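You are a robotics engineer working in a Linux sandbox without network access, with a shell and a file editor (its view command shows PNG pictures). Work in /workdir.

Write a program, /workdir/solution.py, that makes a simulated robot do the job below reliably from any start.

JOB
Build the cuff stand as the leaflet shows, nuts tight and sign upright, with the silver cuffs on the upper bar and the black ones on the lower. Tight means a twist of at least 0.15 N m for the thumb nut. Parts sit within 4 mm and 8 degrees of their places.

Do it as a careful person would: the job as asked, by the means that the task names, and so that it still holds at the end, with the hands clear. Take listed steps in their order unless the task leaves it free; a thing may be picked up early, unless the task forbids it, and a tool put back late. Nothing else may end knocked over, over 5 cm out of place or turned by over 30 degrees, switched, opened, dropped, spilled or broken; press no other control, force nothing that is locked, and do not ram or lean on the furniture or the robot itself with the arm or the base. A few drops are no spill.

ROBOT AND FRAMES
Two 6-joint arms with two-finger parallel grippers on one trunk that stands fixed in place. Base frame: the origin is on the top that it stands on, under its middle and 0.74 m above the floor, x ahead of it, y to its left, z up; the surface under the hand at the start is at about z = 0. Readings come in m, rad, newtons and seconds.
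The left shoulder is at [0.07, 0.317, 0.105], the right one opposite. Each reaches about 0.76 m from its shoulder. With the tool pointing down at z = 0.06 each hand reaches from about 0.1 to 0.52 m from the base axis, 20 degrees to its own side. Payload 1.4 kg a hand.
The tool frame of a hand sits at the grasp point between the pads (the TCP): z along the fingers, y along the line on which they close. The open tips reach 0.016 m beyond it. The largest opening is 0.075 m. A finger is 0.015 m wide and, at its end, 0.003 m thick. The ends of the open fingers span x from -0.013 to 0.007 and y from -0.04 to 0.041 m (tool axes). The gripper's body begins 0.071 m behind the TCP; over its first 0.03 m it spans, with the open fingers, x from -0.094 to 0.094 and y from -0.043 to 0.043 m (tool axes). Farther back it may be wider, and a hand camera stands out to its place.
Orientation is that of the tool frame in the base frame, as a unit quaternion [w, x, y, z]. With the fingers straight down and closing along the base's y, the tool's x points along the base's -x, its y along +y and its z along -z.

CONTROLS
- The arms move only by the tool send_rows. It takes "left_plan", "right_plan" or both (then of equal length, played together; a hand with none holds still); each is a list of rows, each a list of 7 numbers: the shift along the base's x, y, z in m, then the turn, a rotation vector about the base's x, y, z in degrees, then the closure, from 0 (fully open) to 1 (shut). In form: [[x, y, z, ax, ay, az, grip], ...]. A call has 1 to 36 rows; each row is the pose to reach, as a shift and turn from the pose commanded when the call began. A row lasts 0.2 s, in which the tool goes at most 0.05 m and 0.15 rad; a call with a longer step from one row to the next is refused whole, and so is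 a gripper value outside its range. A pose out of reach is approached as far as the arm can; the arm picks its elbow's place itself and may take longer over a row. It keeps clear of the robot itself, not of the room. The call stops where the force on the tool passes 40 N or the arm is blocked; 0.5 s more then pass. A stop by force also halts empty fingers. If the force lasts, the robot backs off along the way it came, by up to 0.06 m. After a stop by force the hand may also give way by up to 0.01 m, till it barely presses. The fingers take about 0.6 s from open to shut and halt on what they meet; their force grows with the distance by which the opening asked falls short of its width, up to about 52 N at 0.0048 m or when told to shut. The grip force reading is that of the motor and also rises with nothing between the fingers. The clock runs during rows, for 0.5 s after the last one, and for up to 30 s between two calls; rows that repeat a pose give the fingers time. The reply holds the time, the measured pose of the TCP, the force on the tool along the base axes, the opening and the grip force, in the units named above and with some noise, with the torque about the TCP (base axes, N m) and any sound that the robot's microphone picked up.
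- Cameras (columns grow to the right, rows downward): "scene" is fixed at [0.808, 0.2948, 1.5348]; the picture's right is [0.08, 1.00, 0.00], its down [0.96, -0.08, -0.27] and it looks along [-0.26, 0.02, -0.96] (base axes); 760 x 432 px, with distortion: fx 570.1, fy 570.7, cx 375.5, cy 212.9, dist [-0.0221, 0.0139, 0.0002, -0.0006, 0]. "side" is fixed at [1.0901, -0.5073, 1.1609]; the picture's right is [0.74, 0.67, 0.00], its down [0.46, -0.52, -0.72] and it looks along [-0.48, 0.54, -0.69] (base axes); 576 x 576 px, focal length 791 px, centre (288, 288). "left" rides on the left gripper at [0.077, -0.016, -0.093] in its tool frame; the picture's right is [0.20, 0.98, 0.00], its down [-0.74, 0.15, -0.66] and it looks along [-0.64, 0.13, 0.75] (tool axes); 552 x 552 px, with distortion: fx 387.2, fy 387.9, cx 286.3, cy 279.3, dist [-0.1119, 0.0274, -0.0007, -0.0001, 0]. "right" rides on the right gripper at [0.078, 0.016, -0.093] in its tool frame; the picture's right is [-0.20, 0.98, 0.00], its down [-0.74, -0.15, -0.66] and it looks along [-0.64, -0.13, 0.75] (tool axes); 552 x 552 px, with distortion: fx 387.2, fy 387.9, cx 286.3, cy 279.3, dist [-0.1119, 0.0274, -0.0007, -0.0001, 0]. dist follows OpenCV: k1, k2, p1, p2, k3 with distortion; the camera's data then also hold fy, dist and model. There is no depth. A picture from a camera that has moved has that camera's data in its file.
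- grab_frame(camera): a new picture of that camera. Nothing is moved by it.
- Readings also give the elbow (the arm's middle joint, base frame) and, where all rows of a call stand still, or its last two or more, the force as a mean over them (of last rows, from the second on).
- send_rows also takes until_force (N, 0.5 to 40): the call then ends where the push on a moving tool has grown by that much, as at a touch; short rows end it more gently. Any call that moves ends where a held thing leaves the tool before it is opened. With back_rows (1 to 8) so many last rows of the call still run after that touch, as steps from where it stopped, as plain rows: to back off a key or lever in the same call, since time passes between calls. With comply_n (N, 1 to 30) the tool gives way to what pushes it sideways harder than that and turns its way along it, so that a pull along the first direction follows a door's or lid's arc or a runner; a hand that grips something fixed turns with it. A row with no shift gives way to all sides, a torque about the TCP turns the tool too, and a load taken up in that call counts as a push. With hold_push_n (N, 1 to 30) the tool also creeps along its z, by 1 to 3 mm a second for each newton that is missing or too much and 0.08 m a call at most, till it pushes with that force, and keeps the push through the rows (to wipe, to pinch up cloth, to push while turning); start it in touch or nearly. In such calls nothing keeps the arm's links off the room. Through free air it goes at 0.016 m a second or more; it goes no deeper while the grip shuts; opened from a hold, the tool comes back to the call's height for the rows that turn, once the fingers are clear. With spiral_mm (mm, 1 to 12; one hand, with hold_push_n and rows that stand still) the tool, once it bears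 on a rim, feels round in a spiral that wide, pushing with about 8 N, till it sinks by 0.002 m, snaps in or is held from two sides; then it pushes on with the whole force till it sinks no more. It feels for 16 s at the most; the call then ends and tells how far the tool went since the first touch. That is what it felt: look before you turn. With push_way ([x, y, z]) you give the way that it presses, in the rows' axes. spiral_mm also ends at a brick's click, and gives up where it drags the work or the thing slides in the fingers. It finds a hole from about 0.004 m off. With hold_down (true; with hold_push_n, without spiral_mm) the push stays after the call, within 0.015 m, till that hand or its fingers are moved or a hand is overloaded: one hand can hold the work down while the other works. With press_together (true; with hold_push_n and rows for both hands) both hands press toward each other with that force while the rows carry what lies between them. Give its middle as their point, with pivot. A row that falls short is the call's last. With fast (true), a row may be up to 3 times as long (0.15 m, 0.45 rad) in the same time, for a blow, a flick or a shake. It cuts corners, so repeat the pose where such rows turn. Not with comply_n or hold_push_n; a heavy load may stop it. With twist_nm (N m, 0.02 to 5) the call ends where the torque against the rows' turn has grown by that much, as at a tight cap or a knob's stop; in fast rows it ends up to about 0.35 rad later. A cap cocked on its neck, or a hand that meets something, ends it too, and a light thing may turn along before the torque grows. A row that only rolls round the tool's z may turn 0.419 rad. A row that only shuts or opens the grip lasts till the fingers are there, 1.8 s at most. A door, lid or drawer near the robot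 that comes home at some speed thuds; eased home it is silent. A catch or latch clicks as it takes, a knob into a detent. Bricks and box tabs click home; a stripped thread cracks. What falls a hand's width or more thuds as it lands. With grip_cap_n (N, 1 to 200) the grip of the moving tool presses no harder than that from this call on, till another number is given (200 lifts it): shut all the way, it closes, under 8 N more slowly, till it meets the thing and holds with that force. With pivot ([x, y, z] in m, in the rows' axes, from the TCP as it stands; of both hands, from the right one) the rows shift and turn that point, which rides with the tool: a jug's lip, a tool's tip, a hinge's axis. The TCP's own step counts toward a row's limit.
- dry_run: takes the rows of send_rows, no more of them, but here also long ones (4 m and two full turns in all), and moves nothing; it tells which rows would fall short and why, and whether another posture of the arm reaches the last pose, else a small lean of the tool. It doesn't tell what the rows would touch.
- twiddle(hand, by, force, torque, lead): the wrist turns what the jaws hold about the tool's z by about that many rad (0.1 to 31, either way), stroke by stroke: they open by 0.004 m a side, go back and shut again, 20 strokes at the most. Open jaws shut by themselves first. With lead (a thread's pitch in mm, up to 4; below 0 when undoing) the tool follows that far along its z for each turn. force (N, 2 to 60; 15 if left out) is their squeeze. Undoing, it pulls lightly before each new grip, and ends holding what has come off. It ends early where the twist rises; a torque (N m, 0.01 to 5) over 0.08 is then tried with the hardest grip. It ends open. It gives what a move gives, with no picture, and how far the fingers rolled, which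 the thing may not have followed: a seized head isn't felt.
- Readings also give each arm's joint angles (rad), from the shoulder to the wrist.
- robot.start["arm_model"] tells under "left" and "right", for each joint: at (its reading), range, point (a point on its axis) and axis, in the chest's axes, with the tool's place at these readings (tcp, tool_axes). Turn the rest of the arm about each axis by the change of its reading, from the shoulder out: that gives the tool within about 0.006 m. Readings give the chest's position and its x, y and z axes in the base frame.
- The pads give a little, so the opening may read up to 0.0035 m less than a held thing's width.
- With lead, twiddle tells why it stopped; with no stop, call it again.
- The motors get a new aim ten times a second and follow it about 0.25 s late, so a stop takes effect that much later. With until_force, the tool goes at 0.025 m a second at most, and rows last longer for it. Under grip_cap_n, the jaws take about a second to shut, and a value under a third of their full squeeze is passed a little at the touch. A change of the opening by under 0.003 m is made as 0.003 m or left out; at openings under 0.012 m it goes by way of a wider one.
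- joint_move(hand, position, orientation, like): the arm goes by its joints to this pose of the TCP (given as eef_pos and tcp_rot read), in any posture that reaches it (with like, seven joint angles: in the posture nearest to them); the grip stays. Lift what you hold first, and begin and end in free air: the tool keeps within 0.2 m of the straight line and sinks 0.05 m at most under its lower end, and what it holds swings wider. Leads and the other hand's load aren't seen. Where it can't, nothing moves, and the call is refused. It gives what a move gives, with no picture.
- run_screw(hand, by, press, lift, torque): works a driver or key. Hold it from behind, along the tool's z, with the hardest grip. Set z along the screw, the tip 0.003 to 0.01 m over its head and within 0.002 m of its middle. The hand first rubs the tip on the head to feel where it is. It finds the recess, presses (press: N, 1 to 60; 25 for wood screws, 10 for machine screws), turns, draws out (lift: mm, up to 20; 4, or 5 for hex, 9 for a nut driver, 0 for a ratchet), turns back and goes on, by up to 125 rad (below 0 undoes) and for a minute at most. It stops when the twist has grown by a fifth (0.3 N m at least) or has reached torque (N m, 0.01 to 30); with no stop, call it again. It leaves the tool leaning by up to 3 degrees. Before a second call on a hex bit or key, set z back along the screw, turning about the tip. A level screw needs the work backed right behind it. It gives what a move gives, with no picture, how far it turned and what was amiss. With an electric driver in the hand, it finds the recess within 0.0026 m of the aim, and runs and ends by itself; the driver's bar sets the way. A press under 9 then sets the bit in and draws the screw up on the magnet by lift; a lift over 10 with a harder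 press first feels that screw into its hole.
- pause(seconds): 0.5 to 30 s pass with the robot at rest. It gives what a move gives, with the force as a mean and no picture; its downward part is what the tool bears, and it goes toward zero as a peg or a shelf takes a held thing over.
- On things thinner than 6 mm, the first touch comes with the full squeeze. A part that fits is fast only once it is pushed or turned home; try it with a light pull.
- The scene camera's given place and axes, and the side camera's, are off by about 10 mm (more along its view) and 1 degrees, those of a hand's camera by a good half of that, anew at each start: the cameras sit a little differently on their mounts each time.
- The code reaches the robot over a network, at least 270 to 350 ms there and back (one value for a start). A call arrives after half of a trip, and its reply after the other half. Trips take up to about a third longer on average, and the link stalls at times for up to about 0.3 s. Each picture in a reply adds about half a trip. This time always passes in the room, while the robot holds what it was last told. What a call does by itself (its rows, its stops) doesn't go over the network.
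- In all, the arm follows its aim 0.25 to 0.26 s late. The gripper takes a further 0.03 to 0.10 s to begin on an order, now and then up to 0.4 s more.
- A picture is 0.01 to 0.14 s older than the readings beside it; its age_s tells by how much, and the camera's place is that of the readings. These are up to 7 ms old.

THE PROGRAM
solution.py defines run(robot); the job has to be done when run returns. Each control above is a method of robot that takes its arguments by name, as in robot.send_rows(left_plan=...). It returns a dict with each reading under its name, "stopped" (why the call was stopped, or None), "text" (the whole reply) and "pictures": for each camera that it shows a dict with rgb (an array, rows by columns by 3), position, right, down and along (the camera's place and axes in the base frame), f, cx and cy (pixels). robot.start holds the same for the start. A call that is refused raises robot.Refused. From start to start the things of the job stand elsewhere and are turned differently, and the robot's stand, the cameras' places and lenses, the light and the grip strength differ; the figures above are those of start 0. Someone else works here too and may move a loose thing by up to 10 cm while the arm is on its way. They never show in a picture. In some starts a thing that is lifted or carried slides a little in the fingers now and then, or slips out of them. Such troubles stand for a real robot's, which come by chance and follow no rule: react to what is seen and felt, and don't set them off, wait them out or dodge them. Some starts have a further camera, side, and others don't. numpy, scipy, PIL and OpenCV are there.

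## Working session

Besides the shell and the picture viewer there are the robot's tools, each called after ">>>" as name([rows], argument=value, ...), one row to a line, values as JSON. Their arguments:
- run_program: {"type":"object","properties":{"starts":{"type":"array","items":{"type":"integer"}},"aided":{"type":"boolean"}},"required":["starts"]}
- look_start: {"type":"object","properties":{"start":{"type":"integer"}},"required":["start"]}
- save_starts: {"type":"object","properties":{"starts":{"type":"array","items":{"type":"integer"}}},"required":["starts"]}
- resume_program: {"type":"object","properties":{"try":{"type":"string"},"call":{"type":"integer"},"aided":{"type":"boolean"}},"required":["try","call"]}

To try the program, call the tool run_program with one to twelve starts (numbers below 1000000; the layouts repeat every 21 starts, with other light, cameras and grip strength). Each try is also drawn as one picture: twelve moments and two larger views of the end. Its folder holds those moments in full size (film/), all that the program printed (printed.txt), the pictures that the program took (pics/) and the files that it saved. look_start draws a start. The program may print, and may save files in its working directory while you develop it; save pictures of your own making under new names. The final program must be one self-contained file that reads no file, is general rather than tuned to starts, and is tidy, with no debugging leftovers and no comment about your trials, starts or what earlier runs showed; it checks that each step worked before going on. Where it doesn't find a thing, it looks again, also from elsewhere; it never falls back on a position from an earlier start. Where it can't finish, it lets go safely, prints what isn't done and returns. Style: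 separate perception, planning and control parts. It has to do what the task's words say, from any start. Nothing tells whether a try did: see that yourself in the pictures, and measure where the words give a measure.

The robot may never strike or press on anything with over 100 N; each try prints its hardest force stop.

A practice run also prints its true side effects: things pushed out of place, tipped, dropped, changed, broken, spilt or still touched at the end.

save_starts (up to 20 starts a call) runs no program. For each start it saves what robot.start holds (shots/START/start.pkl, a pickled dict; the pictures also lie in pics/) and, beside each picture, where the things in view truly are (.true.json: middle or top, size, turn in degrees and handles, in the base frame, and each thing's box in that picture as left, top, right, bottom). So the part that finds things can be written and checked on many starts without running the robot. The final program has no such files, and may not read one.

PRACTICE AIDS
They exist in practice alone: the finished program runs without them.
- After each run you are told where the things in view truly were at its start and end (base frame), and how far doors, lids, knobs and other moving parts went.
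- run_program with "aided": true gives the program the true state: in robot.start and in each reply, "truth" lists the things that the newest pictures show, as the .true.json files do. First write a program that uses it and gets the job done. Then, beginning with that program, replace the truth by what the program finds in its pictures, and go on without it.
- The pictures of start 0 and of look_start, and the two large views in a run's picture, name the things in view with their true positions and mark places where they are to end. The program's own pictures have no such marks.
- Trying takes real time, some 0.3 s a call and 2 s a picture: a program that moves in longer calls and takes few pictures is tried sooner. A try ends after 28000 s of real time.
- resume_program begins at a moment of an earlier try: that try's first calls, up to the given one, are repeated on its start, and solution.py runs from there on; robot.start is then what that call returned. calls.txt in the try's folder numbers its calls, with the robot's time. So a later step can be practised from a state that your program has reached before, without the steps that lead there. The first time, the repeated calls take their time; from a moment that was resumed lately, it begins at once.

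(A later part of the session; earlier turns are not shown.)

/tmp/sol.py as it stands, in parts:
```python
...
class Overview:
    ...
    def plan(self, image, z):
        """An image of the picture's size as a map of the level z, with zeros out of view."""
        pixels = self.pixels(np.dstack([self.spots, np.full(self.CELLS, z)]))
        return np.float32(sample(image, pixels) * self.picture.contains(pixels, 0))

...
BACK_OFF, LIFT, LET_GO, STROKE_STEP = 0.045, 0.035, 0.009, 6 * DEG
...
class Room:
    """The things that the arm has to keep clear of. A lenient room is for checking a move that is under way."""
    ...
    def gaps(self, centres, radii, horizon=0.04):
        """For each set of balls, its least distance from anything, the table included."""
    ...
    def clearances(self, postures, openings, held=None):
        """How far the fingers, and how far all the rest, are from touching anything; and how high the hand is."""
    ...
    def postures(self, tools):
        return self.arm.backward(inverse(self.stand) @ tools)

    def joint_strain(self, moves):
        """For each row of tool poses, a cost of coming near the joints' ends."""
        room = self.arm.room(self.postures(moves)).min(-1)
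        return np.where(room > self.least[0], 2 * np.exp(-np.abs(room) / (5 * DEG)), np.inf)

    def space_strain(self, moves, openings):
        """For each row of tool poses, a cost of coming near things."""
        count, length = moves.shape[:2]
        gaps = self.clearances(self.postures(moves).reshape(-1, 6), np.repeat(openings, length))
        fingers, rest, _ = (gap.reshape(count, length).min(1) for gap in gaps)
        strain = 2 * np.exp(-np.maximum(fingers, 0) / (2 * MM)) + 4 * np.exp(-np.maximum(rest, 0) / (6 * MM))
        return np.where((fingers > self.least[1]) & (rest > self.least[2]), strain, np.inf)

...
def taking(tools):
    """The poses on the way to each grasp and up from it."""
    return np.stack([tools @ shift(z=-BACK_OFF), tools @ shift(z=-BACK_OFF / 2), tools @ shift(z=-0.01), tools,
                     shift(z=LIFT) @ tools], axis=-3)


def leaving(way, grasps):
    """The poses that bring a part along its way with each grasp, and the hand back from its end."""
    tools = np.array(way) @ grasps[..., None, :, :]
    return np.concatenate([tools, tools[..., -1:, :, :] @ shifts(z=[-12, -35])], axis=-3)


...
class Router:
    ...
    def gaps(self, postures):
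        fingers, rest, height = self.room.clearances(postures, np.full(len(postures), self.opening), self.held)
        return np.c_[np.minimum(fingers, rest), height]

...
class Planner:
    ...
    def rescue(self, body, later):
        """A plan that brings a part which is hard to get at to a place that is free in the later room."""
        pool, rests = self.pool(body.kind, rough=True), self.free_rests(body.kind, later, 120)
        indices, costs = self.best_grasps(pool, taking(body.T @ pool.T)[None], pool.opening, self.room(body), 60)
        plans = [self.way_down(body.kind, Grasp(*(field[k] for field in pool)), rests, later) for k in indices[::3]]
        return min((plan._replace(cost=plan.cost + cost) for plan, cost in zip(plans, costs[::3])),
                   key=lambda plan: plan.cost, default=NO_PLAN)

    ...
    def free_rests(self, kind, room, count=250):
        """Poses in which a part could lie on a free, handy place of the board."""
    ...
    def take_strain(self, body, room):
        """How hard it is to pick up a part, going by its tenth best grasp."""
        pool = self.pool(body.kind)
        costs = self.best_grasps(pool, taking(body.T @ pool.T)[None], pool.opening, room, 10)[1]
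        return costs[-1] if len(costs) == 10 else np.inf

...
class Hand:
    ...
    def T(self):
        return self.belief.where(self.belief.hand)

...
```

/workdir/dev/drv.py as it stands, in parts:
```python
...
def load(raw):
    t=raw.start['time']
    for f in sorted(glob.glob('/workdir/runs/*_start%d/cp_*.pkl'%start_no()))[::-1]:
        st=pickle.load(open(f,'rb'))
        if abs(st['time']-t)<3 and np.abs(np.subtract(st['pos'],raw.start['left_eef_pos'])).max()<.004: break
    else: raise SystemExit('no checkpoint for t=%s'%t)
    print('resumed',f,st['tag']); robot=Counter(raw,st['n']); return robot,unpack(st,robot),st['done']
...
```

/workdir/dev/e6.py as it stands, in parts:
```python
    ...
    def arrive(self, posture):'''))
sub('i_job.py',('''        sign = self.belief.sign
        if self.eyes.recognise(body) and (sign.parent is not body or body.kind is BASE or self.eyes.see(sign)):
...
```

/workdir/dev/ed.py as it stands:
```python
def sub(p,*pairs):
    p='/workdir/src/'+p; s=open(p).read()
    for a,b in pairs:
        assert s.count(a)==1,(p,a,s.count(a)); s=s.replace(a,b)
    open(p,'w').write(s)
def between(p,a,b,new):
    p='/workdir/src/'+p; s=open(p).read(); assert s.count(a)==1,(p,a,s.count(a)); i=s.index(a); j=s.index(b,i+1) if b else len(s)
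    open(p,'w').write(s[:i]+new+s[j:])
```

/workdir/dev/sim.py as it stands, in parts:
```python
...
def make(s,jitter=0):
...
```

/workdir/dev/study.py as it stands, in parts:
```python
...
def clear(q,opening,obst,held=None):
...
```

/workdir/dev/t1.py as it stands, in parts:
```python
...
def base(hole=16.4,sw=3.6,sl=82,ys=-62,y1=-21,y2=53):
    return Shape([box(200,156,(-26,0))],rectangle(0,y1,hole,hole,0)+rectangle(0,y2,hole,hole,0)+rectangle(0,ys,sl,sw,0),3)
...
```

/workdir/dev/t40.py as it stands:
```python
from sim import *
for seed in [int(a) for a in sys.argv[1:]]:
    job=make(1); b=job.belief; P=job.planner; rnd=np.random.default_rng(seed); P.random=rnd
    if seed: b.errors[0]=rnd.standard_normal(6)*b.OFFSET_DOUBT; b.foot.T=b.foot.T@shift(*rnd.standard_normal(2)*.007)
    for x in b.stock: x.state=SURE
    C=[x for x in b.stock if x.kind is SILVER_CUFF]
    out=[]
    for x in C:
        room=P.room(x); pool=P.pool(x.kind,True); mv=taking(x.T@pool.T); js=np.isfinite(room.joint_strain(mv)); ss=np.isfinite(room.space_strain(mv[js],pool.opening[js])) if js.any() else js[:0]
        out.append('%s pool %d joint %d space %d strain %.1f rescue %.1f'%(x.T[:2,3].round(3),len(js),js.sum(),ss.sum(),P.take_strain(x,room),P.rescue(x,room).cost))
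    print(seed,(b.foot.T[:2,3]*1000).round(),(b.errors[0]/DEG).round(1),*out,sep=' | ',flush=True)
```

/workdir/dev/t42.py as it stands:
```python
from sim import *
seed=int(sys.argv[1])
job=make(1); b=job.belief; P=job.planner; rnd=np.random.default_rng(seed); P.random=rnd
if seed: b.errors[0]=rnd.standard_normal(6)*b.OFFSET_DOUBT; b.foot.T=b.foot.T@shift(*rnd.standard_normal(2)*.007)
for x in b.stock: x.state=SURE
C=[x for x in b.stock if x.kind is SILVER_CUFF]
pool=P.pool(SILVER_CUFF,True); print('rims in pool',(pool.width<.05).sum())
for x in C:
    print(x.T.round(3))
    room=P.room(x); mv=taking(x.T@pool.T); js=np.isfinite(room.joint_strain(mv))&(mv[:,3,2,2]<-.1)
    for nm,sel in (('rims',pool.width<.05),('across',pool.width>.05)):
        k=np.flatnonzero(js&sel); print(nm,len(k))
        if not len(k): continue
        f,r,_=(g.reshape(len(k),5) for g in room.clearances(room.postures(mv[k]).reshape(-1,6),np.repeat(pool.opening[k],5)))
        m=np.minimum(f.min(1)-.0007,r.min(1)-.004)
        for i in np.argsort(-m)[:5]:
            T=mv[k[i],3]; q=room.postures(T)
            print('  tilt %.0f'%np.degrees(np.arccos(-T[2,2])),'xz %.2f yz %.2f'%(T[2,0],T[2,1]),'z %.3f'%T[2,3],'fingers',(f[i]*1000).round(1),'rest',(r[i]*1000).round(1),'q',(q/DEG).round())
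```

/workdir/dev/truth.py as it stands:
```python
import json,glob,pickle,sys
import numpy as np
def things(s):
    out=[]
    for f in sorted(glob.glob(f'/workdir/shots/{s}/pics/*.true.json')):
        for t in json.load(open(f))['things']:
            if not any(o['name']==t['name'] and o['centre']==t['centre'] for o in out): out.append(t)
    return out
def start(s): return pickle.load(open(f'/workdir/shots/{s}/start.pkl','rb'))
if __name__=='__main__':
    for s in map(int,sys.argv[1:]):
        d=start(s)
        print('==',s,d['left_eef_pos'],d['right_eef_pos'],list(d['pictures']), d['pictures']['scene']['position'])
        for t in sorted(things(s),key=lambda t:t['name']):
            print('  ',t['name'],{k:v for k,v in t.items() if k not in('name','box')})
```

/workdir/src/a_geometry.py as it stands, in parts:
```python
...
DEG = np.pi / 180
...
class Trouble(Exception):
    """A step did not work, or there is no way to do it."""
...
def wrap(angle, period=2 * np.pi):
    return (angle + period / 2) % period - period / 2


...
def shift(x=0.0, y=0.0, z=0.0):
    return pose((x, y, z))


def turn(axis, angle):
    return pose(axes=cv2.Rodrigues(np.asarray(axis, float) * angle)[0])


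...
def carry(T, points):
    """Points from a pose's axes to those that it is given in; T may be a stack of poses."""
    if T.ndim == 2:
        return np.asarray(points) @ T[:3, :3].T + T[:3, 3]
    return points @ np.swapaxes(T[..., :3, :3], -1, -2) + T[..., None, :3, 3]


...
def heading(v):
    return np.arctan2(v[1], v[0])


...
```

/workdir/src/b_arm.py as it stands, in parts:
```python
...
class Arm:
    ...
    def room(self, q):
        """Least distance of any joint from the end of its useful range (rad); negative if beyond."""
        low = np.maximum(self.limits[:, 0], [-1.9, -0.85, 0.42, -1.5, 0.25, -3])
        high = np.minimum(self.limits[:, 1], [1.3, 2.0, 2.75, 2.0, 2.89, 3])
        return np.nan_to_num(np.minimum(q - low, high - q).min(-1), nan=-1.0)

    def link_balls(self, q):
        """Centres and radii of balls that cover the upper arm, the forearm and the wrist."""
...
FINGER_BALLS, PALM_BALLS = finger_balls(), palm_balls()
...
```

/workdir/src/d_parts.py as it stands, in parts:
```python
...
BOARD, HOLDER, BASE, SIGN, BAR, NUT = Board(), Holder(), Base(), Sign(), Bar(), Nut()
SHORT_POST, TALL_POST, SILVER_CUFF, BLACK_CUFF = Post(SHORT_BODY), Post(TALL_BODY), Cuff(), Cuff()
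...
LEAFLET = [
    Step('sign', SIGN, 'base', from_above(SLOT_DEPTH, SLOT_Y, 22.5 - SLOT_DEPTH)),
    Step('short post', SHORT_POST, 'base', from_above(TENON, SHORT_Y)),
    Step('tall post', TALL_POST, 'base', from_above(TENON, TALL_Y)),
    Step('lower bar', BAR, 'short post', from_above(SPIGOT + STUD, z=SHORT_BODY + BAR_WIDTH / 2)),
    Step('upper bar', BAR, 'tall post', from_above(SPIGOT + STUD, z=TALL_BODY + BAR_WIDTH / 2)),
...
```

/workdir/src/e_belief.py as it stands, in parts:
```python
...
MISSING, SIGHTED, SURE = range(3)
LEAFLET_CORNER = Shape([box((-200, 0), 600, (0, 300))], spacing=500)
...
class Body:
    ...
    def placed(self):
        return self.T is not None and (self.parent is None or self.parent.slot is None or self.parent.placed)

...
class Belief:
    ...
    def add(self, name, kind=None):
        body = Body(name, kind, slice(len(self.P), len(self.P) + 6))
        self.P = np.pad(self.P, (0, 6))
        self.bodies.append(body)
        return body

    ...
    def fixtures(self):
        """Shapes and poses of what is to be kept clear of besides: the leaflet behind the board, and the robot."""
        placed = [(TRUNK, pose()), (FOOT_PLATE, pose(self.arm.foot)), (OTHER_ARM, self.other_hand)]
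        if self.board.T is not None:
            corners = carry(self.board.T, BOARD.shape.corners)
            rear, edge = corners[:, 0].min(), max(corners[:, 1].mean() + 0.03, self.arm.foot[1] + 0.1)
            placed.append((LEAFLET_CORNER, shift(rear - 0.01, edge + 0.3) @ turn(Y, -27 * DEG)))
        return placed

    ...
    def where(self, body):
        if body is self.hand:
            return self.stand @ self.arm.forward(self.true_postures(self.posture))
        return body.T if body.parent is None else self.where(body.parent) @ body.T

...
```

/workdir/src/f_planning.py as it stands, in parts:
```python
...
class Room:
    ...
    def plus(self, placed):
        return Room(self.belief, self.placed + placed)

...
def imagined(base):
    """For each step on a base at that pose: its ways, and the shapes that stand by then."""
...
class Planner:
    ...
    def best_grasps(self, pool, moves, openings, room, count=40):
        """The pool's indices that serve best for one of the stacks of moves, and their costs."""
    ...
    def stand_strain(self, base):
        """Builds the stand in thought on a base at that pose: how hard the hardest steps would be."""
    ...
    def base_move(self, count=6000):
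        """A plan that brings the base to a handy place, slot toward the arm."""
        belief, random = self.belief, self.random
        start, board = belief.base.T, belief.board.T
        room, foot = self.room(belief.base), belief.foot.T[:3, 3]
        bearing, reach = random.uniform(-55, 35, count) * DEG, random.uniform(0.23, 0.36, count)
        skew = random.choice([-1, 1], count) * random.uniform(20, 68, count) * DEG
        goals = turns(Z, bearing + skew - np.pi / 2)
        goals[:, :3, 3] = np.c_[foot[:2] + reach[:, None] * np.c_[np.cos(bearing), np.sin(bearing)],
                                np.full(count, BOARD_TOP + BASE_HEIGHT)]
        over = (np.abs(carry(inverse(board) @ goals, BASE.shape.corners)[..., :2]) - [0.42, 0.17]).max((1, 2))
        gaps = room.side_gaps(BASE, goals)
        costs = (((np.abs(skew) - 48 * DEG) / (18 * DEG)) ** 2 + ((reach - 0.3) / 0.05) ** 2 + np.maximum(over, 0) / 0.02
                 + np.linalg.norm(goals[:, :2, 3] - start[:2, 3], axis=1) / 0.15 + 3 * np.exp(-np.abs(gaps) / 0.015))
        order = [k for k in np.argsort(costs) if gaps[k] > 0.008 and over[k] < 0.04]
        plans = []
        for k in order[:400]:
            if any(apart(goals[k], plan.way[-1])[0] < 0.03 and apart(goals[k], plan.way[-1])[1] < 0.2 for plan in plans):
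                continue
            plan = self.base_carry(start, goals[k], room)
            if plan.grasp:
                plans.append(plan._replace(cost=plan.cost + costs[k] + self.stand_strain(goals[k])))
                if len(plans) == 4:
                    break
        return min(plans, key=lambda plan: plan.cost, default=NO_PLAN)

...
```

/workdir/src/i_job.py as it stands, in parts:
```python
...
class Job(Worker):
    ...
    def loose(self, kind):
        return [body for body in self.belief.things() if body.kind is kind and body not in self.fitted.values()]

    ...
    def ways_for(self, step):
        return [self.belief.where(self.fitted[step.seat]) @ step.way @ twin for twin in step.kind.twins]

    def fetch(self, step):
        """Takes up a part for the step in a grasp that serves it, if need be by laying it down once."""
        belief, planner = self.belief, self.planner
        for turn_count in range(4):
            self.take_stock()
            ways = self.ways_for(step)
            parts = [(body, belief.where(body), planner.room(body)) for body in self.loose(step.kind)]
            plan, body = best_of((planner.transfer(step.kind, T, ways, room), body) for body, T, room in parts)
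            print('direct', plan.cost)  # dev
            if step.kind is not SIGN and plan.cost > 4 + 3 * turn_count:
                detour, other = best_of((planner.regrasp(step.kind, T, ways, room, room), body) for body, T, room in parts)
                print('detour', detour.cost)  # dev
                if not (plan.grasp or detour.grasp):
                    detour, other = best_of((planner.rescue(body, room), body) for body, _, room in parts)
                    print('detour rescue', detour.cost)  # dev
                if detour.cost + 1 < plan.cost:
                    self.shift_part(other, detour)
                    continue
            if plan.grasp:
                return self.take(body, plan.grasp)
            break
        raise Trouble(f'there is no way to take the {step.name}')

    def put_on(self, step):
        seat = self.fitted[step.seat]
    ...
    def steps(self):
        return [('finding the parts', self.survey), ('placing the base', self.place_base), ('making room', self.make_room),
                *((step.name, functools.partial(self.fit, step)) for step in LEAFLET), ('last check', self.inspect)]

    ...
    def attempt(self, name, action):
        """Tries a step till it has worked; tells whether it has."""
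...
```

```bash
cd /workdir/dev && cat >> t42.py <<'E'
print('----')
x=C[0]; room=P.room(x); mv=taking(x.T@pool.T); js=np.isfinite(room.joint_strain(mv))&(mv[:,3,2,2]<-.1)
names=['trunk','plate','other','leaflet']+[y.name for y in b.things() if y is not x]
for nm,sel in (('rims',pool.width<.05),('across',pool.width>.05)):
  k=np.flatnonzero(js&sel); tilt=np.degrees(np.arccos(-mv[k,3,2,2]))
  f,r,_=(g.reshape(len(k),5) for g in room.clearances(room.postures(mv[k]).reshape(-1,6),np.repeat(pool.opening[k],5)))
  for lo in (20,35,45,55):
    s=np.flatnonzero((tilt>lo)&(tilt<lo+10+5*(lo==20)))
    if not len(s): continue
    i=s[np.argmax(np.minimum(f.min(1)+.003,r.min(1))[s])]; q=room.postures(mv[k[i]]); links,th=b.arm.link_balls(q); links=carry(b.stand,links); palm=carry(mv[k[i]],PALM_BALLS[:,:3])
    txt=[]
    for n,pl in zip(names,room.placed):
        r1=Room(b,[pl])
        for w,c,rad in (('link',links[:,3:],th[3:]),('palm',palm,PALM_BALLS[:,3])):
            g=r1.gaps(c,rad).min()
            if g<.012:
                j=np.argmin([r1.gaps(c[:,[m]],rad[[m]]).min() for m in range(len(rad))]); txt.append('%s/%s%d %.1f'%(n,w,j,g*1000))
    print(nm,'tilt %.0f'%tilt[i],'fingers %.1f'%(f[i].min()*1000),'rest %.1f'%(r[i].min()*1000),(q[3]/DEG).round(),txt[:8])
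E
python3 t42.py 2 | sed -n '/----/,$p'; grep -n "LEAFLET_CORNER" ../src/*.py | head -2; sed -n '/^def palm_balls/,/^def opened/p' ../src/b_arm.py; python3 -c "
from truth import things
for s in range(21):
    for t in things(s):
        if 'leaflet' in t['name']: print(s,t['centre'],t['size'],t['yaw'],[u['centre'][:2] for u in things(s) if 'board' in u['name']])"
```

```text
----
rims tilt 35 fingers 23.4 rest -12.5 [-53.  49.  55.  41.  86.  -6.] ['leaflet/link0 -12.5']
rims tilt 44 fingers 22.9 rest -5.2 [-54.  40.  77.  19.  85.  -5.] ['leaflet/link1 -5.2']
rims tilt 55 fingers 29.4 rest -1.3 [-54.  35.  91.  -1.  84.  -5.] ['leaflet/link1 -1.3', 'tall post/palm38 11.7', 'short post/palm38 9.0']
rims tilt 64 fingers 34.5 rest -0.1 [-54.  33. 100. -16.  83.  -4.] ['trunk/palm38 8.9', 'plate/palm38 8.9', 'other/palm38 8.9', 'leaflet/link1 0.1', 'leaflet/palm38 8.9', 'board/palm38 -0.1', 'sign/palm38 8.9', 'base/palm38 8.9']
across tilt 35 fingers 2.9 rest 1.8 [-42.  55.  53.  42. 110. -87.] ['leaflet/link0 1.8']
across tilt 37 fingers -0.8 rest 2.9 [-43.  53.  58.  37. 110. -87.] ['leaflet/link0 2.9']
across tilt 48 fingers 0.4 rest 1.6 [-45.  50.  61.  37. 129.  91.] ['leaflet/link0 1.6']
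across tilt 64 fingers 0.2 rest 2.6 [-39.  64.  41.  55. 152. 103.] ['leaflet/link0 2.6', 'board/palm38 8.4']
../src/e_belief.py:37:LEAFLET_CORNER = Shape([box((-200, 0), 600, (0, 300))], spacing=500)
../src/e_belief.py:101:            placed.append((LEAFLET_CORNER, shift(rear - 0.01, edge + 0.3) @ turn(Y, -27 * DEG)))
def palm_balls():
    """The same for the gripper's body, the wrist and the camera on its stalk."""
    balls = [(x, y, -81, 13) for x in np.linspace(-82, 2, 5) for y in np.linspace(-36, 36, 5)]
    balls += [(-44, 0, z, 33) for z in range(-110, -200, -20)] + [(-78, 0, -103, 22)]
    balls += [(82 - 100 * s, -17 + 13 * s, -105 - 20 * s, 8) for s in np.linspace(0.2, 1, 7)] + [(82, -17, -103, 20)]
    return np.array(balls) * MM


FINGER_BALLS, PALM_BALLS = finger_balls(), palm_balls()
HAND_BALLS = np.vstack([PALM_BALLS, np.array([(0, y, z, 8) for y in (-35, 0, 35) for z in (8, -25)]) * MM])
FOOT = prism(12, [(0, 149), (135, 149)])


def opened_fingers(openings):
0 [0.072, 0.639, 0.133] [0.42, 0.193, 0.265] 89.0 [[0.36, 0.343]]
2 [0.036, 0.616, 0.133] [0.42, 0.193, 0.265] 93.0 [[0.355, 0.35]]
4 [-0.039, 0.736, 0.133] [0.42, 0.193, 0.265] 79.0 [[0.307, 0.471]]
5 [0.014, 0.653, 0.133] [0.42, 0.193, 0.265] 87.0 [[0.355, 0.35]]
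6 [0.035, 0.686, 0.133] [0.42, 0.193, 0.265] 97.0 []
7 [-0.009, 0.648, 0.133] [0.42, 0.193, 0.265] 87.0 [[0.305, 0.4]]
8 [0.023, 0.632, 0.133] [0.42, 0.193, 0.265] 92.0 [[0.355, 0.35]]
12 [0.07, 0.645, 0.133] [0.42, 0.193, 0.265] 90.0 [[0.355, 0.333]]
14 [0.07, 0.625, 0.133] [0.42, 0.193, 0.265] 92.0 [[0.409, 0.398]]
17 [0.036, 0.65, 0.133] [0.42, 0.193, 0.265] 91.0 [[0.367, 0.322]]
```

```bash
cd /workdir/dev && python3 - <<'E'
import glob,pickle,re,numpy as np
seen={}
for d in sorted(glob.glob('../runs/0[34]*_start*')):
    s=int(d.split('start')[-1].split('_')[0])%21
    if s in seen and len(seen[s])==2: continue
    for f in sorted(glob.glob(d+'/v_*.pkl'))[:40]:
        for t in pickle.load(open(f,'rb')).get('truth') or []:
            if 'leaflet' in t['name']: seen.setdefault(s,{})['l']=(t['centre'],t['yaw'],t['size'])
            if 'board' in t['name']: seen.setdefault(s,{})['b']=t['centre']
for s in sorted(seen):
    v=seen[s]
    if 'l' in v:
        c,y,z=v['l']; a=np.radians(y-90); front=c[0]+z[1]/2*np.cos(a)+z[0]/2*abs(np.sin(a))
        print(s,c,y,'front %.3f'%front,'near end y %.3f'%(c[1]-.21),'board rear',round(v['b'][0]-.17,3) if 'b' in v else '?')
    else: print(s,'no leaflet seen',v)
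E
```

```text
0 [0.072, 0.639, 0.133] 89.0 front 0.172 near end y 0.429 board rear 0.19
1 [0.065, 0.711, 0.133] 80.0 front 0.197 near end y 0.501 board rear 0.235
2 [0.036, 0.616, 0.133] 93.0 front 0.143 near end y 0.406 board rear 0.185
3 [0.036, 0.682, 0.133] 88.0 front 0.140 near end y 0.472 board rear 0.185
4 [-0.039, 0.736, 0.133] 79.0 front 0.096 near end y 0.526 board rear 0.137
5 [0.014, 0.653, 0.133] 87.0 front 0.121 near end y 0.443 board rear 0.185
6 [0.035, 0.686, 0.133] 97.0 front 0.156 near end y 0.476 board rear 0.192
7 [-0.009, 0.648, 0.133] 87.0 front 0.098 near end y 0.438 board rear 0.135
8 [0.023, 0.632, 0.133] 92.0 front 0.127 near end y 0.422 board rear 0.185
9 [0.014, 0.665, 0.133] 97.0 front 0.135 near end y 0.455 board rear 0.186
10 [-0.015, 0.653, 0.133] 101.0 front 0.120 near end y 0.443 board rear 0.14
11 [0.019, 0.655, 0.133] 99.0 front 0.147 near end y 0.445 board rear 0.185
12 [0.07, 0.645, 0.133] 90.0 front 0.167 near end y 0.435 board rear 0.185
13 [0.078, 0.659, 0.133] 96.0 front 0.196 near end y 0.449 board rear 0.238
14 [0.07, 0.625, 0.133] 92.0 front 0.174 near end y 0.415 board rear 0.239
15 [0.061, 0.692, 0.133] 93.0 front 0.168 near end y 0.482 board rear 0.188
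16 [0.017, 0.633, 0.133] 94.0 front 0.128 near end y 0.423 board rear 0.195
17 [0.036, 0.65, 0.133] 91.0 front 0.136 near end y 0.440 board rear 0.197
18 [0.034, 0.643, 0.133] 94.0 front 0.145 near end y 0.433 board rear 0.185
19 [0.063, 0.655, 0.133] 92.0 front 0.167 near end y 0.445 board rear 0.185
20 [0.026, 0.673, 0.133] 86.0 front 0.137 near end y 0.463 board rear 0.185
```

View /workdir/runs/050_start211/film.png

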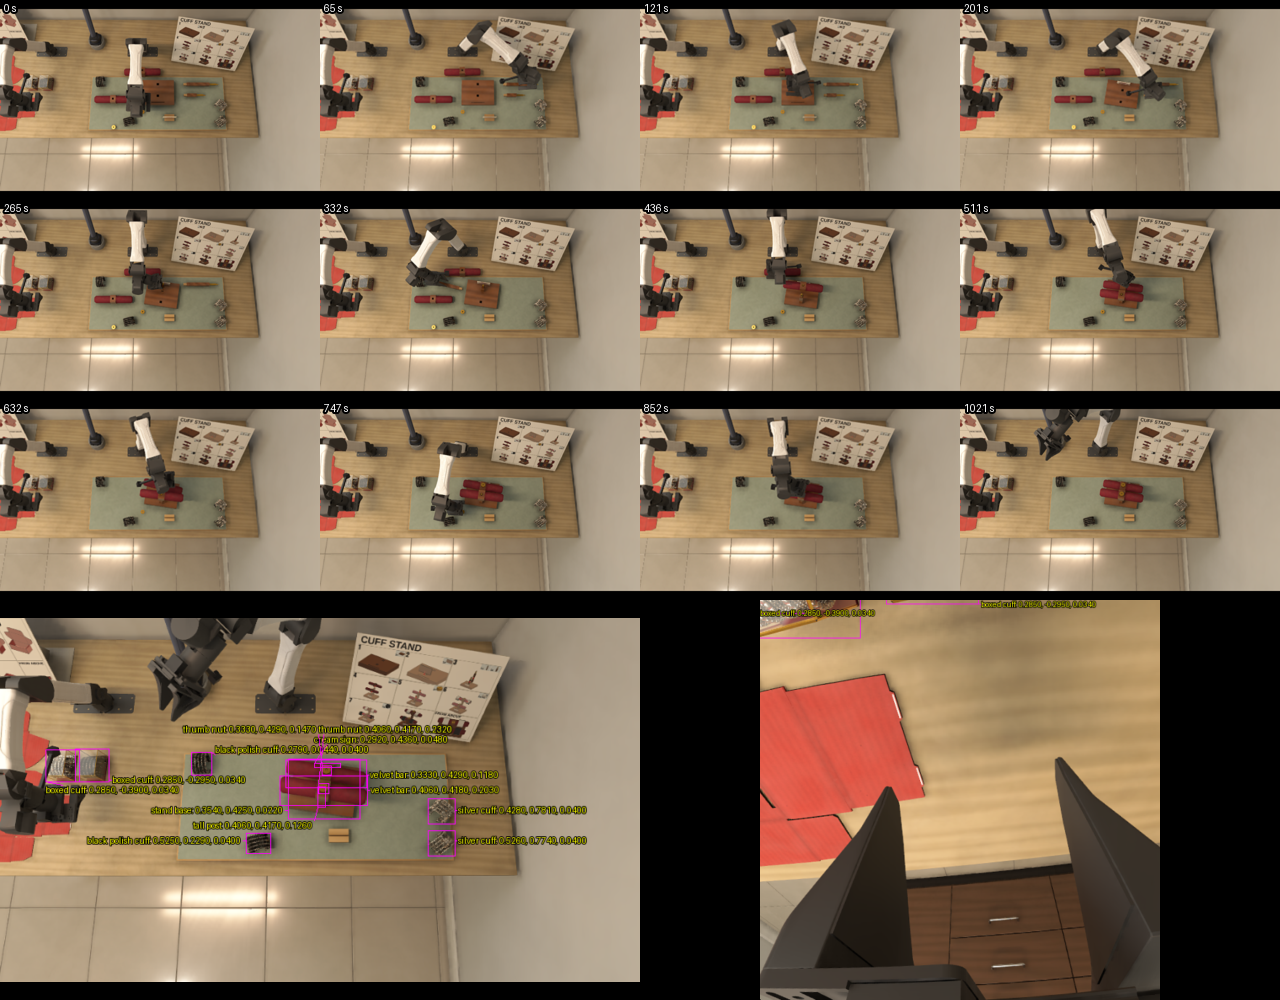

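```bash
cd /workdir/dev && python3 - <<'E'
from ed import *
sub('e_belief.py',
("""            corners = carry(self.board.T, BOARD.shape.corners)
            rear, edge = corners[:, 0].min(), max(corners[:, 1].mean() + 0.03, self.arm.foot[1] + 0.1)
            placed.append((LEAFLET_CORNER, shift(rear - 0.01, edge + 0.3) @ turn(Y, -27 * DEG)))
""","""            corners, foot = carry(self.board.T, BOARD.shape.corners), self.arm.foot
            front, edge = min(corners[:, 0].min() - 0.01, foot[0] + 0.14), max(corners[:, 1].mean() + 0.03, foot[1] + 0.1)
            placed.append((LEAFLET_CORNER, shift(front, edge + 0.3) @ turn(Y, -27 * DEG)))
"""))
sub('i_job.py',
("""            break
        raise Trouble(f'there is no way to take the {step.name}')
""","""            break
        planner.pools.clear()
        raise Trouble(f'there is no way to take the {step.name}')
"""))
E
cat > t43.py <<'E'
"""nut restart + whole job offline"""
from sim import *
for s in [int(a) for a in sys.argv[1:]]:
    job=make(s); b=job.belief; out=io.StringIO(); res='OK'; t0=time.time()
    lo=job.leave_on; dropped=set(); pr=[]
    def lo2(step):
        lo(step)
        if step.kind is NUT and step.name not in dropped:
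            dropped.add(step.name); x=job.fitted[step.name]; x.T=shift(z=-.0065)@x.T
    job.leave_on=lo2
    tk=job.take
    def tk2(body,grasp):
        if body.kind is NUT and body.parent is not None: pr.append('retake tilt %.0f'%np.degrees(np.arccos(-(b.where(body)@grasp.T)[2,2])))
        tk(body,grasp)
    job.take=tk2
    with contextlib.redirect_stdout(out):
        for name,f in job.steps()[:-1]:
            if not job.attempt(name,f): res='FAIL '+name; break
            if name=='upper nut' and s%21!=1: break
    print(s,res,pr,[l[20:80] for l in out.getvalue().split('\n') if l.startswith('a_geometry.Trouble')],'%.0fs'%(time.time()-t0),flush=True)
E
(python3 t40.py 1 2 3 4 6 7 | cut -c45-; python3 t43.py 20 22) > o1.txt 2>&1 & python3 t43.py 43 5 13 > o2.txt 2>&1; wait; cat o1.txt o2.txt
```

```text
 1.1] | [0.43 0.78] pool 11523 joint 1067 space 108 strain inf rescue 3.3 | [0.53 0.77] pool 11523 joint 429 space 12 strain inf rescue 3.2
 2.9] | [0.43 0.78] pool 11523 joint 1095 space 117 strain 5.0 rescue 3.2 | [0.53 0.77] pool 11523 joint 436 space 13 strain inf rescue 2.5
-0.5] | [0.43 0.78] pool 11523 joint 938 space 91 strain inf rescue 3.3 | [0.53 0.77] pool 11523 joint 412 space 7 strain inf rescue 3.1
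-0. ] | [0.43 0.78] pool 11523 joint 1014 space 105 strain inf rescue 3.1 | [0.53 0.77] pool 11523 joint 425 space 11 strain inf rescue 2.5
 3.4] | [0.43 0.78] pool 11523 joint 1181 space 153 strain 3.5 rescue 2.0 | [0.53 0.77] pool 11523 joint 454 space 19 strain inf rescue 3.0
-2.5] | [0.43 0.78] pool 11523 joint 1151 space 125 strain 3.8 rescue 2.6 | [0.53 0.77] pool 11523 joint 446 space 15 strain inf rescue 3.2
20 OK ['retake tilt 30', 'retake tilt 42'] [] 35s
22 OK ['retake tilt 30', 'retake tilt 42'] [] 52s
43 OK ['retake tilt 40', 'retake tilt 40'] [] 46s
5 OK ['retake tilt 35', 'retake tilt 40'] [] 46s
13 OK ['retake tilt 40', 'retake tilt 41'] [] 38s
```

```bash
cd /workdir/dev
python3 sim.py 64 76 77 85 97 98 106 63 66 69 72 > o1.txt 2>&1 & python3 sim.py 65 67 68 70 71 73 74 75 78 79 80 > o2.txt 2>&1; wait; cut -c1-60 o1.txt o2.txt; grep -h "\['" o1.txt o2.txt | sed 's/.*\[/[/'
```

```text
Still running in the background as job /tmp/bash_jobs.1000/b9d75d8f5bb5 (pid 17519).
```

```bash
cd /workdir/dev && cut -c1-60 o1.txt o2.txt; grep -h "\['" o1.txt o2.txt | sed 's/.*\[/[/'
```

```text
64 OK | r 0.31 brg 16 rel 54 979s cpu 63s | carry 15.7 aside
76 OK | r 0.32 brg 18 rel 40 964s cpu 53s | carry 8.2 aside 
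77 OK | r 0.32 brg 17 rel 42 990s cpu 63s | carry 8.4 aside 
85 OK | r 0.32 brg 9 rel 43 941s cpu 61s | carry 9.6 aside s
97 OK | r 0.31 brg 17 rel 45 930s cpu 50s | carry 8.1 aside 
98 OK | r 0.30 brg 19 rel -29 987s cpu 57s | carry 10.6 asid
106 OK | r 0.32 brg 16 rel 51 932s cpu 58s | carry 15.1 asid
63 OK | r 0.28 brg 2 rel 47 949s cpu 88s | carry-drag 3.4 ca
66 OK | r 0.25 brg 5 rel -44 964s cpu 59s | carry 12.4 aside
65 OK | r 0.28 brg -1 rel 41 961s cpu 71s | carry 7.1 @sign 
67 OK | r 0.26 brg 33 rel 37 978s cpu 65s | carry 10.8 aside
68 OK | r 0.28 brg -2 rel -36 922s cpu 60s | carry-drag 5.1 
70 OK | r 0.27 brg 11 rel 49 942s cpu 60s | carry 11.6 aside
71 OK | r 0.26 brg 6 rel -52 906s cpu 73s | carry 14.2 @sign
73 OK | r 0.24 brg 6 rel 52 965s cpu 46s | carry 14.8 @sign 
74 FAIL | r 0.27 brg 31 rel 39 1447s cpu 171s | carry 15.8 a
['JOINT LIMIT']
['JOINT LIMIT']
['there is no way to take the second black', 'there is no way to take the second black', 'there is no way to take the second black', 'there is no way to take the second black', 'there is no way to take the second black', 'there is no way to take the second black']
```

```bash
cd /workdir/dev && grep -h "FAIL\|JOINT" o1.txt o2.txt | cut -c1-900; cat > t44.py <<'E'
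from sim import *
job=make(74); b=job.belief; P=job.planner
print([(x.name,x.T[:2,3].round(3),round(heading(x.T[:3,0])/DEG)) for x in b.stock])
out=io.StringIO()
with contextlib.redirect_stdout(out):
    for name,f in job.steps()[:-2]:
        print('@',name); job.attempt(name,f)
print([l for l in out.getvalue().split('\n') if l.startswith(('@','aside','direct','detour'))])
x=job.loose(BLACK_CUFF)[0]; print(x.T.round(3),b.base.T.round(3))
job.planner.pools={}; h=job.hand; del h.play
pickle.dump((b,),open('/tmp/b74.pkl','wb')) if 0 else 0
room=P.room(x); pool=P.pool(x.kind,True); mv=taking(x.T@pool.T); js=np.isfinite(room.joint_strain(mv)); ss=np.isfinite(room.space_strain(mv[js],pool.opening[js]))
print('joint',js.sum(),'space',ss.sum(),'take',P.take_strain(x,room),'rescue',P.rescue(x,room).cost,'rests',len(P.free_rests(x.kind,room)))
step=LEAFLET[-1]; ways=job.ways_for(step); pool=P.pool(x.kind); 
for w in ways:
    mv=leaving(w,pool.T); js=np.isfinite(room.joint_strain(mv)); k=np.flatnonzero(js); ss=np.isfinite(room.space_strain(mv[k],pool.width[k]+LET_GO)) if len(k) else js[:0]
    print('way joint',js.sum(),'space',ss.sum())
    if len(k):
        f,r,_=(g.reshape(len(k),-1) for g in room.clearances(room.postures(mv[k]).reshape(-1,6),np.repeat(pool.width[k]+LET_GO,mv.shape[1])))
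        for i in np.argsort(-np.minimum(f.min(1)+.003,r.min(1)))[:3]: print((f[i]*1000).round(),(r[i]*1000).round())
E
python3 t44.py
```

```text
77 OK | r 0.32 brg 17 rel 42 990s cpu 63s | carry 8.4 aside silver cuff inf 2.6 aside black cuff inf 3.3 @sign 0.6 @short_post inf /3.5 1.4 @tall_post inf /3.4 2.3 @lower_bar 1.2 @upper_bar 2.7 @lower_nut 0.8 @upper_nut 4.6 /3.7 1.3 @first_silver_cuff 2.8 @second_silver_cuff inf /2.9 2.0 @first_black_cuff 1.8 @second_black_cuff inf /3.2 2.5 ['JOINT LIMIT']
71 OK | r 0.26 brg 6 rel -52 906s cpu 73s | carry 14.2 @sign 0.4 @short_post inf /2.9 1.3 @tall_post inf /4.2 2.8 @lower_bar 1.0 @upper_bar 3.2 @lower_nut 1.1 @upper_nut 1.4 @first_silver_cuff 2.7 @second_silver_cuff 1.8 @first_black_cuff inf /3.4 2.4 2.4 @second_black_cuff 1.6 ['JOINT LIMIT']
74 FAIL | r 0.27 brg 31 rel 39 1447s cpu 171s | carry 15.8 aside nut inf 3.8 @sign 0.4 @short_post inf /3.0 1.4 @tall_post inf /5.8 4.1 @lower_bar 0.7 @upper_bar 3.9 @lower_nut 0.8 @upper_nut 1.2 @first_silver_cuff 3.6 @second_silver_cuff inf /3.1 2.3 @first_black_cuff 1.7 @second_black_cuff inf /inf /rescue 0.6 inf /inf /rescue 0.7 inf /inf /rescue 0.6 inf /inf /rescue 0.6 inf /inf /rescue 0.7 inf /inf /rescue 0.6 inf /inf /rescue 0.7 inf /inf /rescue 0.6 inf /inf /rescue 0.7 inf /inf /rescue 0.8 inf /inf /rescue 0.7 inf /inf /rescue 0.6 inf /inf /rescue 0.7 inf /inf /rescue 0.7 inf /inf /rescue 0.7 inf /inf /rescue 0.7 inf /inf /rescue 0.6 inf /inf /rescue 0.6 inf /inf /rescue 0.7 inf /inf /rescue 0.7 inf /inf /rescue 0.7 inf /inf /rescue 0.7 inf /inf /rescue 0.7 inf /inf /rescue 0.7 ['there is no way to take the second black', 'there is no way to take the second black', 'there is no w
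[('base', array([0.31, 0.43]), -1), ('bar', array([0.2 , 0.14]), 103), ('bar', array([0.35, 0.2 ]), 87), ('tall post', array([0.24, 0.58]), 0), ('short post', array([0.31, 0.58]), 0), ('black cuff', array([0.48, 0.23]), 106), ('black cuff', array([0.48, 0.01]), 0), ('silver cuff', array([0.47, 0.57]), 149), ('silver cuff', array([0.42, 0.78]), 60), ("sign's holder", array([0.45, 0.47]), 90), ('nut', array([0.44, 0.22]), 147), ('nut', array([0.4 , 0.26]), 22)]
['@ finding the parts', '@ placing the base', '@ making room', '@ sign', 'direct 0.29266235685241554', '@ short post', 'direct inf', 'detour 3.518482935140327', 'direct 2.157327883613367', '@ tall post', 'direct inf', 'detour 2.874110913622318', 'direct 1.622352990735399', '@ lower bar', 'direct 1.2263554082136874', '@ upper bar', 'direct 3.3543630459460405', '@ lower nut', 'direct 1.034238200722767', '@ upper nut', 'direct 1.339415353886542', '@ first silver cuff', 'direct inf', 'detour 3.123955119837903', 'direct 1.784060723285044', '@ second silver cuff', 'direct inf', 'detour 3.07669023307912', 'direct 1.8544537842377236', '@ first black cuff', 'direct 1.7452764647954926']
[[1.   0.   0.   0.48]
 [0.   1.   0.   0.01]
 [0.   0.   1.   0.04]
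 [0.   0.   0.   1.  ]] [[ 0.08  1.    0.    0.34]
 [-1.    0.08  0.    0.44]
 [ 0.    0.    1.    0.04]
 [ 0.    0.    0.    1.  ]]
joint 1469 space 679 take 0.6806141669289685 rescue 0.7303476015131734 rests 250
way joint 239 space 39
[40. 29. 15. 12. 12. 12. 17.] [35. 40. 40. 35. 34. 40. 40.]
[37. 25. 15. 12. 12. 12. 17.] [40. 40. 37. 35. 34. 40. 40.]
[30. 19. 15. 12. 12. 12. 17.] [38. 40. 37. 35. 34. 40. 40.]
way joint 283 space 47
[40. 29. 15. 12. 12. 12. 17.] [40. 40. 39. 36. 35. 40. 40.]
[40. 31. 15. 12. 12. 12. 17.] [40. 40. 40. 36. 35. 40. 40.]
[32. 21. 15. 12. 12. 12. 17.] [40. 40. 37. 36. 35. 40. 40.]
```

```bash
cd /workdir/dev && cat > t45.py <<'E'
from sim import *
import f_planning
for s in [int(a) for a in sys.argv[1:]]:
    job=make(s); b=job.belief; P=job.planner
    for x in b.stock: x.state=SURE
    def ss(base):
        bare = P.room(*(body for body in b.things() if body.kind not in (BOARD, HOLDER))); costs=[]; ns=[]
        for step, ways, built in imagined(base):
            if step.kind not in (SIGN, NUT):
                pool = P.pool(step.kind); moves = np.array([leaving(way, pool.T) for way in ways])
                found = P.best_grasps(pool, moves, pool.width + LET_GO, bare.plus(built), 20)[1]
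                costs.append(found[-1] if len(found) == 20 else 10); ns.append(len(found))
        v=base[:3,3]-b.arm.foot
        print('  r %.2f brg %.0f rel %.0f'%(np.linalg.norm(v[:2]),heading(v)/DEG,wrap(heading(base[:3,1])-heading(v))/DEG),np.round(costs,1),min(ns),'%.1f'%np.linalg.norm(costs))
        return np.linalg.norm(costs)
    P.stand_strain=ss; t0=time.time(); print(s); p=P.base_move(); 
    if p.grasp: v=p.way[-1][:3,3]-b.arm.foot; print(' ->%.1f r %.2f brg %.0f'%(p.cost,np.linalg.norm(v[:2]),heading(v)/DEG),'%.0fs'%(time.time()-t0))
E
python3 t45.py 74 32 53 95 73 71 64; cut -c1-50 o1.txt o2.txt | tail -n 30 | grep -v "^6[3-8]\|^7[0134]\|^7[67]\|^85\|^9\|^106"; sed -n '/^def imagined/,/^class Router/p' ../src/f_planning.py
```

```text
74
  r 0.28 brg 32 rel 52 [ 0.9  6.3  1.4  2.8 10.   3.7  2.2  2.6] 18 13.2
  r 0.29 brg 32 rel 65 [ 1.   6.6  1.3  2.9 10.  10.   2.6  4.1] 8 16.7
  r 0.26 brg 27 rel 63 [ 1.1  6.8  1.3  3.2  2.6 10.   2.1 10. ] 0 16.4
  r 0.30 brg 29 rel -22 [0.9 1.6 1.7 3.3 1.8 2.5 1.7 1.9] 20 5.7
 ->14.4 r 0.30 brg 29 13s
32
  r 0.29 brg 33 rel 53 [0.7 6.1 1.4 2.8 4.4 3.6 2.  2.4] 20 9.5
  r 0.27 brg 28 rel 57 [ 0.9  6.4  1.4  3.1  2.8 10.   2.1  3.4] 11 13.3
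  r 0.27 brg 32 rel 42 [ 0.9  4.9  1.2  3.  10.   2.9  1.9 10. ] 0 15.7
  r 0.30 brg 34 rel 69 [ 1.3  6.7  1.3  2.9 10.  10.   2.7 10. ] 0 19.1
 ->11.4 r 0.29 brg 33 14s
53
  r 0.28 brg 32 rel 49 [0.9 6.4 1.5 2.8 3.4 3.9 2.1 2.9] 20 9.5
  r 0.29 brg 30 rel 62 [ 1.1  6.4  1.3  3.2  3.2 10.   2.3  3.1] 10 13.4
  r 0.30 brg 29 rel -24 [0.9 1.7 1.7 3.3 1.8 2.7 1.7 2. ] 20 5.9
  r 0.25 brg 26 rel 58 [ 1.1  6.6  1.3  3.2  2.7 10.   2.  10. ] 0 16.4
 ->12.1 r 0.28 brg 32 13s
95
  r 0.28 brg 30 rel 54 [ 0.8  6.4  1.4  3.1  3.5 10.   2.2  2.5] 17 13.2
  r 0.28 brg 31 rel 68 [ 1.4  6.8  1.2  3.   3.1 10.   2.5 10. ] 10 16.5
  r 0.28 brg 24 rel 61 [ 1.1  5.7  1.3  3.3  3.  10.   2.1  2.6] 14 12.9
  r 0.28 brg 29 rel 39 [ 0.9  3.3  1.   2.9 10.   2.5  2.1 10. ] 1 15.2
 ->15.7 r 0.28 brg 30 13s
73
  r 0.24 brg 8 rel 43 [0.9 1.4 1.3 3.2 3.7 1.9 1.9 3.1] 20 6.7
  r 0.23 brg 15 rel -22 [1.4 2.2 2.4 4.7 1.9 2.3 2.4 1.9] 20 7.3
 ->14.5 r 0.24 brg 8 6s
71
  r 0.26 brg 5 rel -52 [1.  1.6 1.4 2.7 3.  3.1 3.  2.3] 20 6.8
  r 0.28 brg 1 rel -58 [0.9 1.6 1.3 3.  3.3 3.5 2.7 2.5] 20 7.1
  r 0.25 brg 7 rel -40 [0.9 1.5 1.2 2.9 1.9 4.5 3.  2.2] 20 7.1
  r 0.27 brg 10 rel 25 [1.  1.8 1.9 3.3 2.4 1.7 1.8 2. ] 20 5.9
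 ->14.7 r 0.26 brg 5 11s
64
  r 0.31 brg 21 rel -38 [ 0.7  1.4  1.1  2.7  1.9 10.   2.3  2.3] 11 11.2
  r 0.32 brg 15 rel -51 [ 0.8  1.5  1.4  2.9  2.2 10.   2.1  2.7] 6 11.4
  r 0.32 brg 16 rel 50 [ 0.8  1.5  1.4  3.  10.   2.4  2.   2.6] 5 11.4
  r 0.32 brg 22 rel 63 [ 0.9  2.5  1.3  3.1 10.  10.  10.   1.9] 2 17.9
 ->15.3 r 0.32 brg 16 11s
69 OK | r 0.29 brg -15 rel 50 941s cpu 50s | carry
72 FAIL | r 0.26 brg 21 rel -45 660s cpu 64s | car
75 OK | r 0.28 brg 5 rel 43 964s cpu 61s | carry 1
78 OK | r 0.29 brg 18 rel 33 997s cpu 88s | carry 
79 OK | r 0.30 brg 6 rel 46 905s cpu 42s | carry 1
def imagined(base):
    """For each step on a base at that pose: its ways, and the shapes that stand by then."""
    places, built = {'base': base}, [(BASE.shape, base)]
    for step in LEAFLET:
        way = places[step.seat] @ step.way
        yield step, [way @ twin for twin in step.kind.twins], built
        places[step.name], built = way[-1], built + [(step.kind.shape, way[-1])]


class Router:
```

```bash
cd /workdir/dev && grep -h "^72" o1.txt | cut -c1-700; python3 - <<'E'
from ed import *
sub('f_planning.py',
("""                costs.append(found[-1] if len(found) == 20 else 10)
""","""                costs.append(found[-1] if len(found) == 20 else 7 + 50 / (1 + len(found)))
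"""),
("""        plans = []
        for k in order[:400]:""","""        plans, least_strain = [], np.inf
        for k in order[:600]:"""),
("""                plans.append(plan._replace(cost=plan.cost + costs[k] + self.stand_strain(goals[k])))
                if len(plans) == 4:
                    break
""","""                strain = self.stand_strain(goals[k])
                least_strain = min(least_strain, strain)
                plans.append(plan._replace(cost=plan.cost + costs[k] + strain))
                if len(plans) >= (4 if least_strain < 10 else 10):
                    break
"""))
E
sed -i 's/else 10); ns/else 7+50\/(1+len(found))); ns/' t45.py; python3 t45.py 95 64 85 > o2.txt & python3 t45.py 74 116 72 ; wait; cat o2.txt
```

```text
72 FAIL | r 0.26 brg 21 rel -45 660s cpu 64s | carry 13.9 aside nut inf 6.2 @sign 0.4 @short_post inf /2.9 1.6 @tall_post inf /3.6 2.0 @lower_bar 1.0 @upper_bar 4.0 @lower_nut 0.6 @upper_nut 1.4 ['JOINT LIMIT', 'JOINT LIMIT', 'JOINT LIMIT', 'JOINT LIMIT', 'JOINT LIMIT', 'JOINT LIMIT']
74
  r 0.28 brg 32 rel 52 [0.9 6.3 1.4 2.8 9.6 3.7 2.2 2.6] 18 12.9
  r 0.29 brg 32 rel 65 [ 1.   6.6  1.3  2.9 11.2 12.6  2.6  4.1] 8 19.0
  r 0.26 brg 27 rel 63 [ 1.1  6.8  1.3  3.2  2.6 12.6  2.1 57. ] 0 59.0
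  r 0.30 brg 29 rel -22 [0.9 1.6 1.7 3.3 1.8 2.5 1.7 1.9] 20 5.7
 ->14.4 r 0.30 brg 29 15s
116
  r 0.29 brg 31 rel 55 [ 0.9  6.3  1.3  2.9 10.6  3.7  2.1  2.3] 13 13.6
  r 0.26 brg 27 rel 56 [ 0.9  6.3  1.4  2.9  2.9 10.8  2.2  3.1] 12 13.8
  r 0.28 brg 19 rel 41 [ 1.   1.5  1.2  2.9 10.3  1.9  2.   9.6] 14 14.8
  r 0.29 brg 33 rel 66 [ 1.1  6.8  1.2  3.  10.1 12.   2.4  2.9] 9 17.8
  r 0.27 brg 30 rel 41 [ 1.   4.5  1.1  3.   9.8  2.9  2.  57. ] 0 58.2
  r 0.29 brg 26 rel -22 [0.9 1.7 1.6 3.3 1.8 2.7 1.7 1.9] 20 5.9
 ->14.3 r 0.29 brg 26 20s
72
  r 0.27 brg 25 rel 59 [ 1.   6.4  1.3  3.   2.8 11.2  2.1 10.6] 11 17.3
  r 0.27 brg 21 rel -38 [0.8 1.6 1.2 3.1 1.8 3.  2.9 2.4] 20 6.4
  r 0.27 brg 11 rel -59 [ 1.   1.6  1.3  3.   3.5  2.7 15.3  2.5] 5 16.6
  r 0.28 brg 15 rel 34 [0.8 1.6 1.1 2.8 3.7 1.8 1.9 2.8] 20 6.3
 ->11.5 r 0.28 brg 15 14s
95
  r 0.28 brg 30 rel 54 [0.9 6.6 1.4 2.9 3.3 9.6 2.  2.4] 18 13.0
  r 0.28 brg 31 rel 68 [ 1.6  6.8  1.2  3.   3.2  9.9  2.2 14.1] 6 19.3
  r 0.28 brg 24 rel 61 [ 1.1  5.4  1.3  3.1  3.2 10.8  2.1  2.6] 12 13.4
  r 0.28 brg 29 rel 39 [ 0.9  3.3  1.   3.1  9.5  2.5  1.8 57. ] 0 58.1
  r 0.31 brg 25 rel -23 [0.8 1.4 1.5 3.1 1.7 2.2 1.7 1.6] 20 5.3
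 ->14.6 r 0.31 brg 25 19s
64
  r 0.31 brg 21 rel -38 [0.7 1.4 1.2 2.6 1.8 3.  2.3 1.8] 20 5.6
  r 0.32 brg 15 rel -51 [ 0.8  1.4  1.4  3.   2.  11.2  2.   2.1] 11 12.3
  r 0.32 brg 16 rel 50 [ 0.8  1.3  1.4  3.  14.1  2.3  2.1  2.8] 6 15.2
  r 0.32 brg 22 rel 63 [ 0.9  2.7  1.2  2.9 23.7  4.6  2.4  2.1] 2 24.7
 ->12.5 r 0.31 brg 21 12s
85
  r 0.31 brg 20 rel -42 [0.8 1.5 1.5 2.7 1.8 3.2 2.3 2. ] 20 6.0
  r 0.32 brg 14 rel 46 [ 0.7  1.3  1.5  2.9 13.2  2.   1.9  2.9] 7 14.3
  r 0.32 brg 14 rel -53 [ 0.8  1.4  1.3  3.1  2.1 11.5  1.9  2. ] 10 12.6
  r 0.32 brg 5 rel 50 [ 0.7  1.5  1.5  2.9 14.1  2.   2.1  2.2] 6 15.0
 ->12.8 r 0.31 brg 20 13s
```

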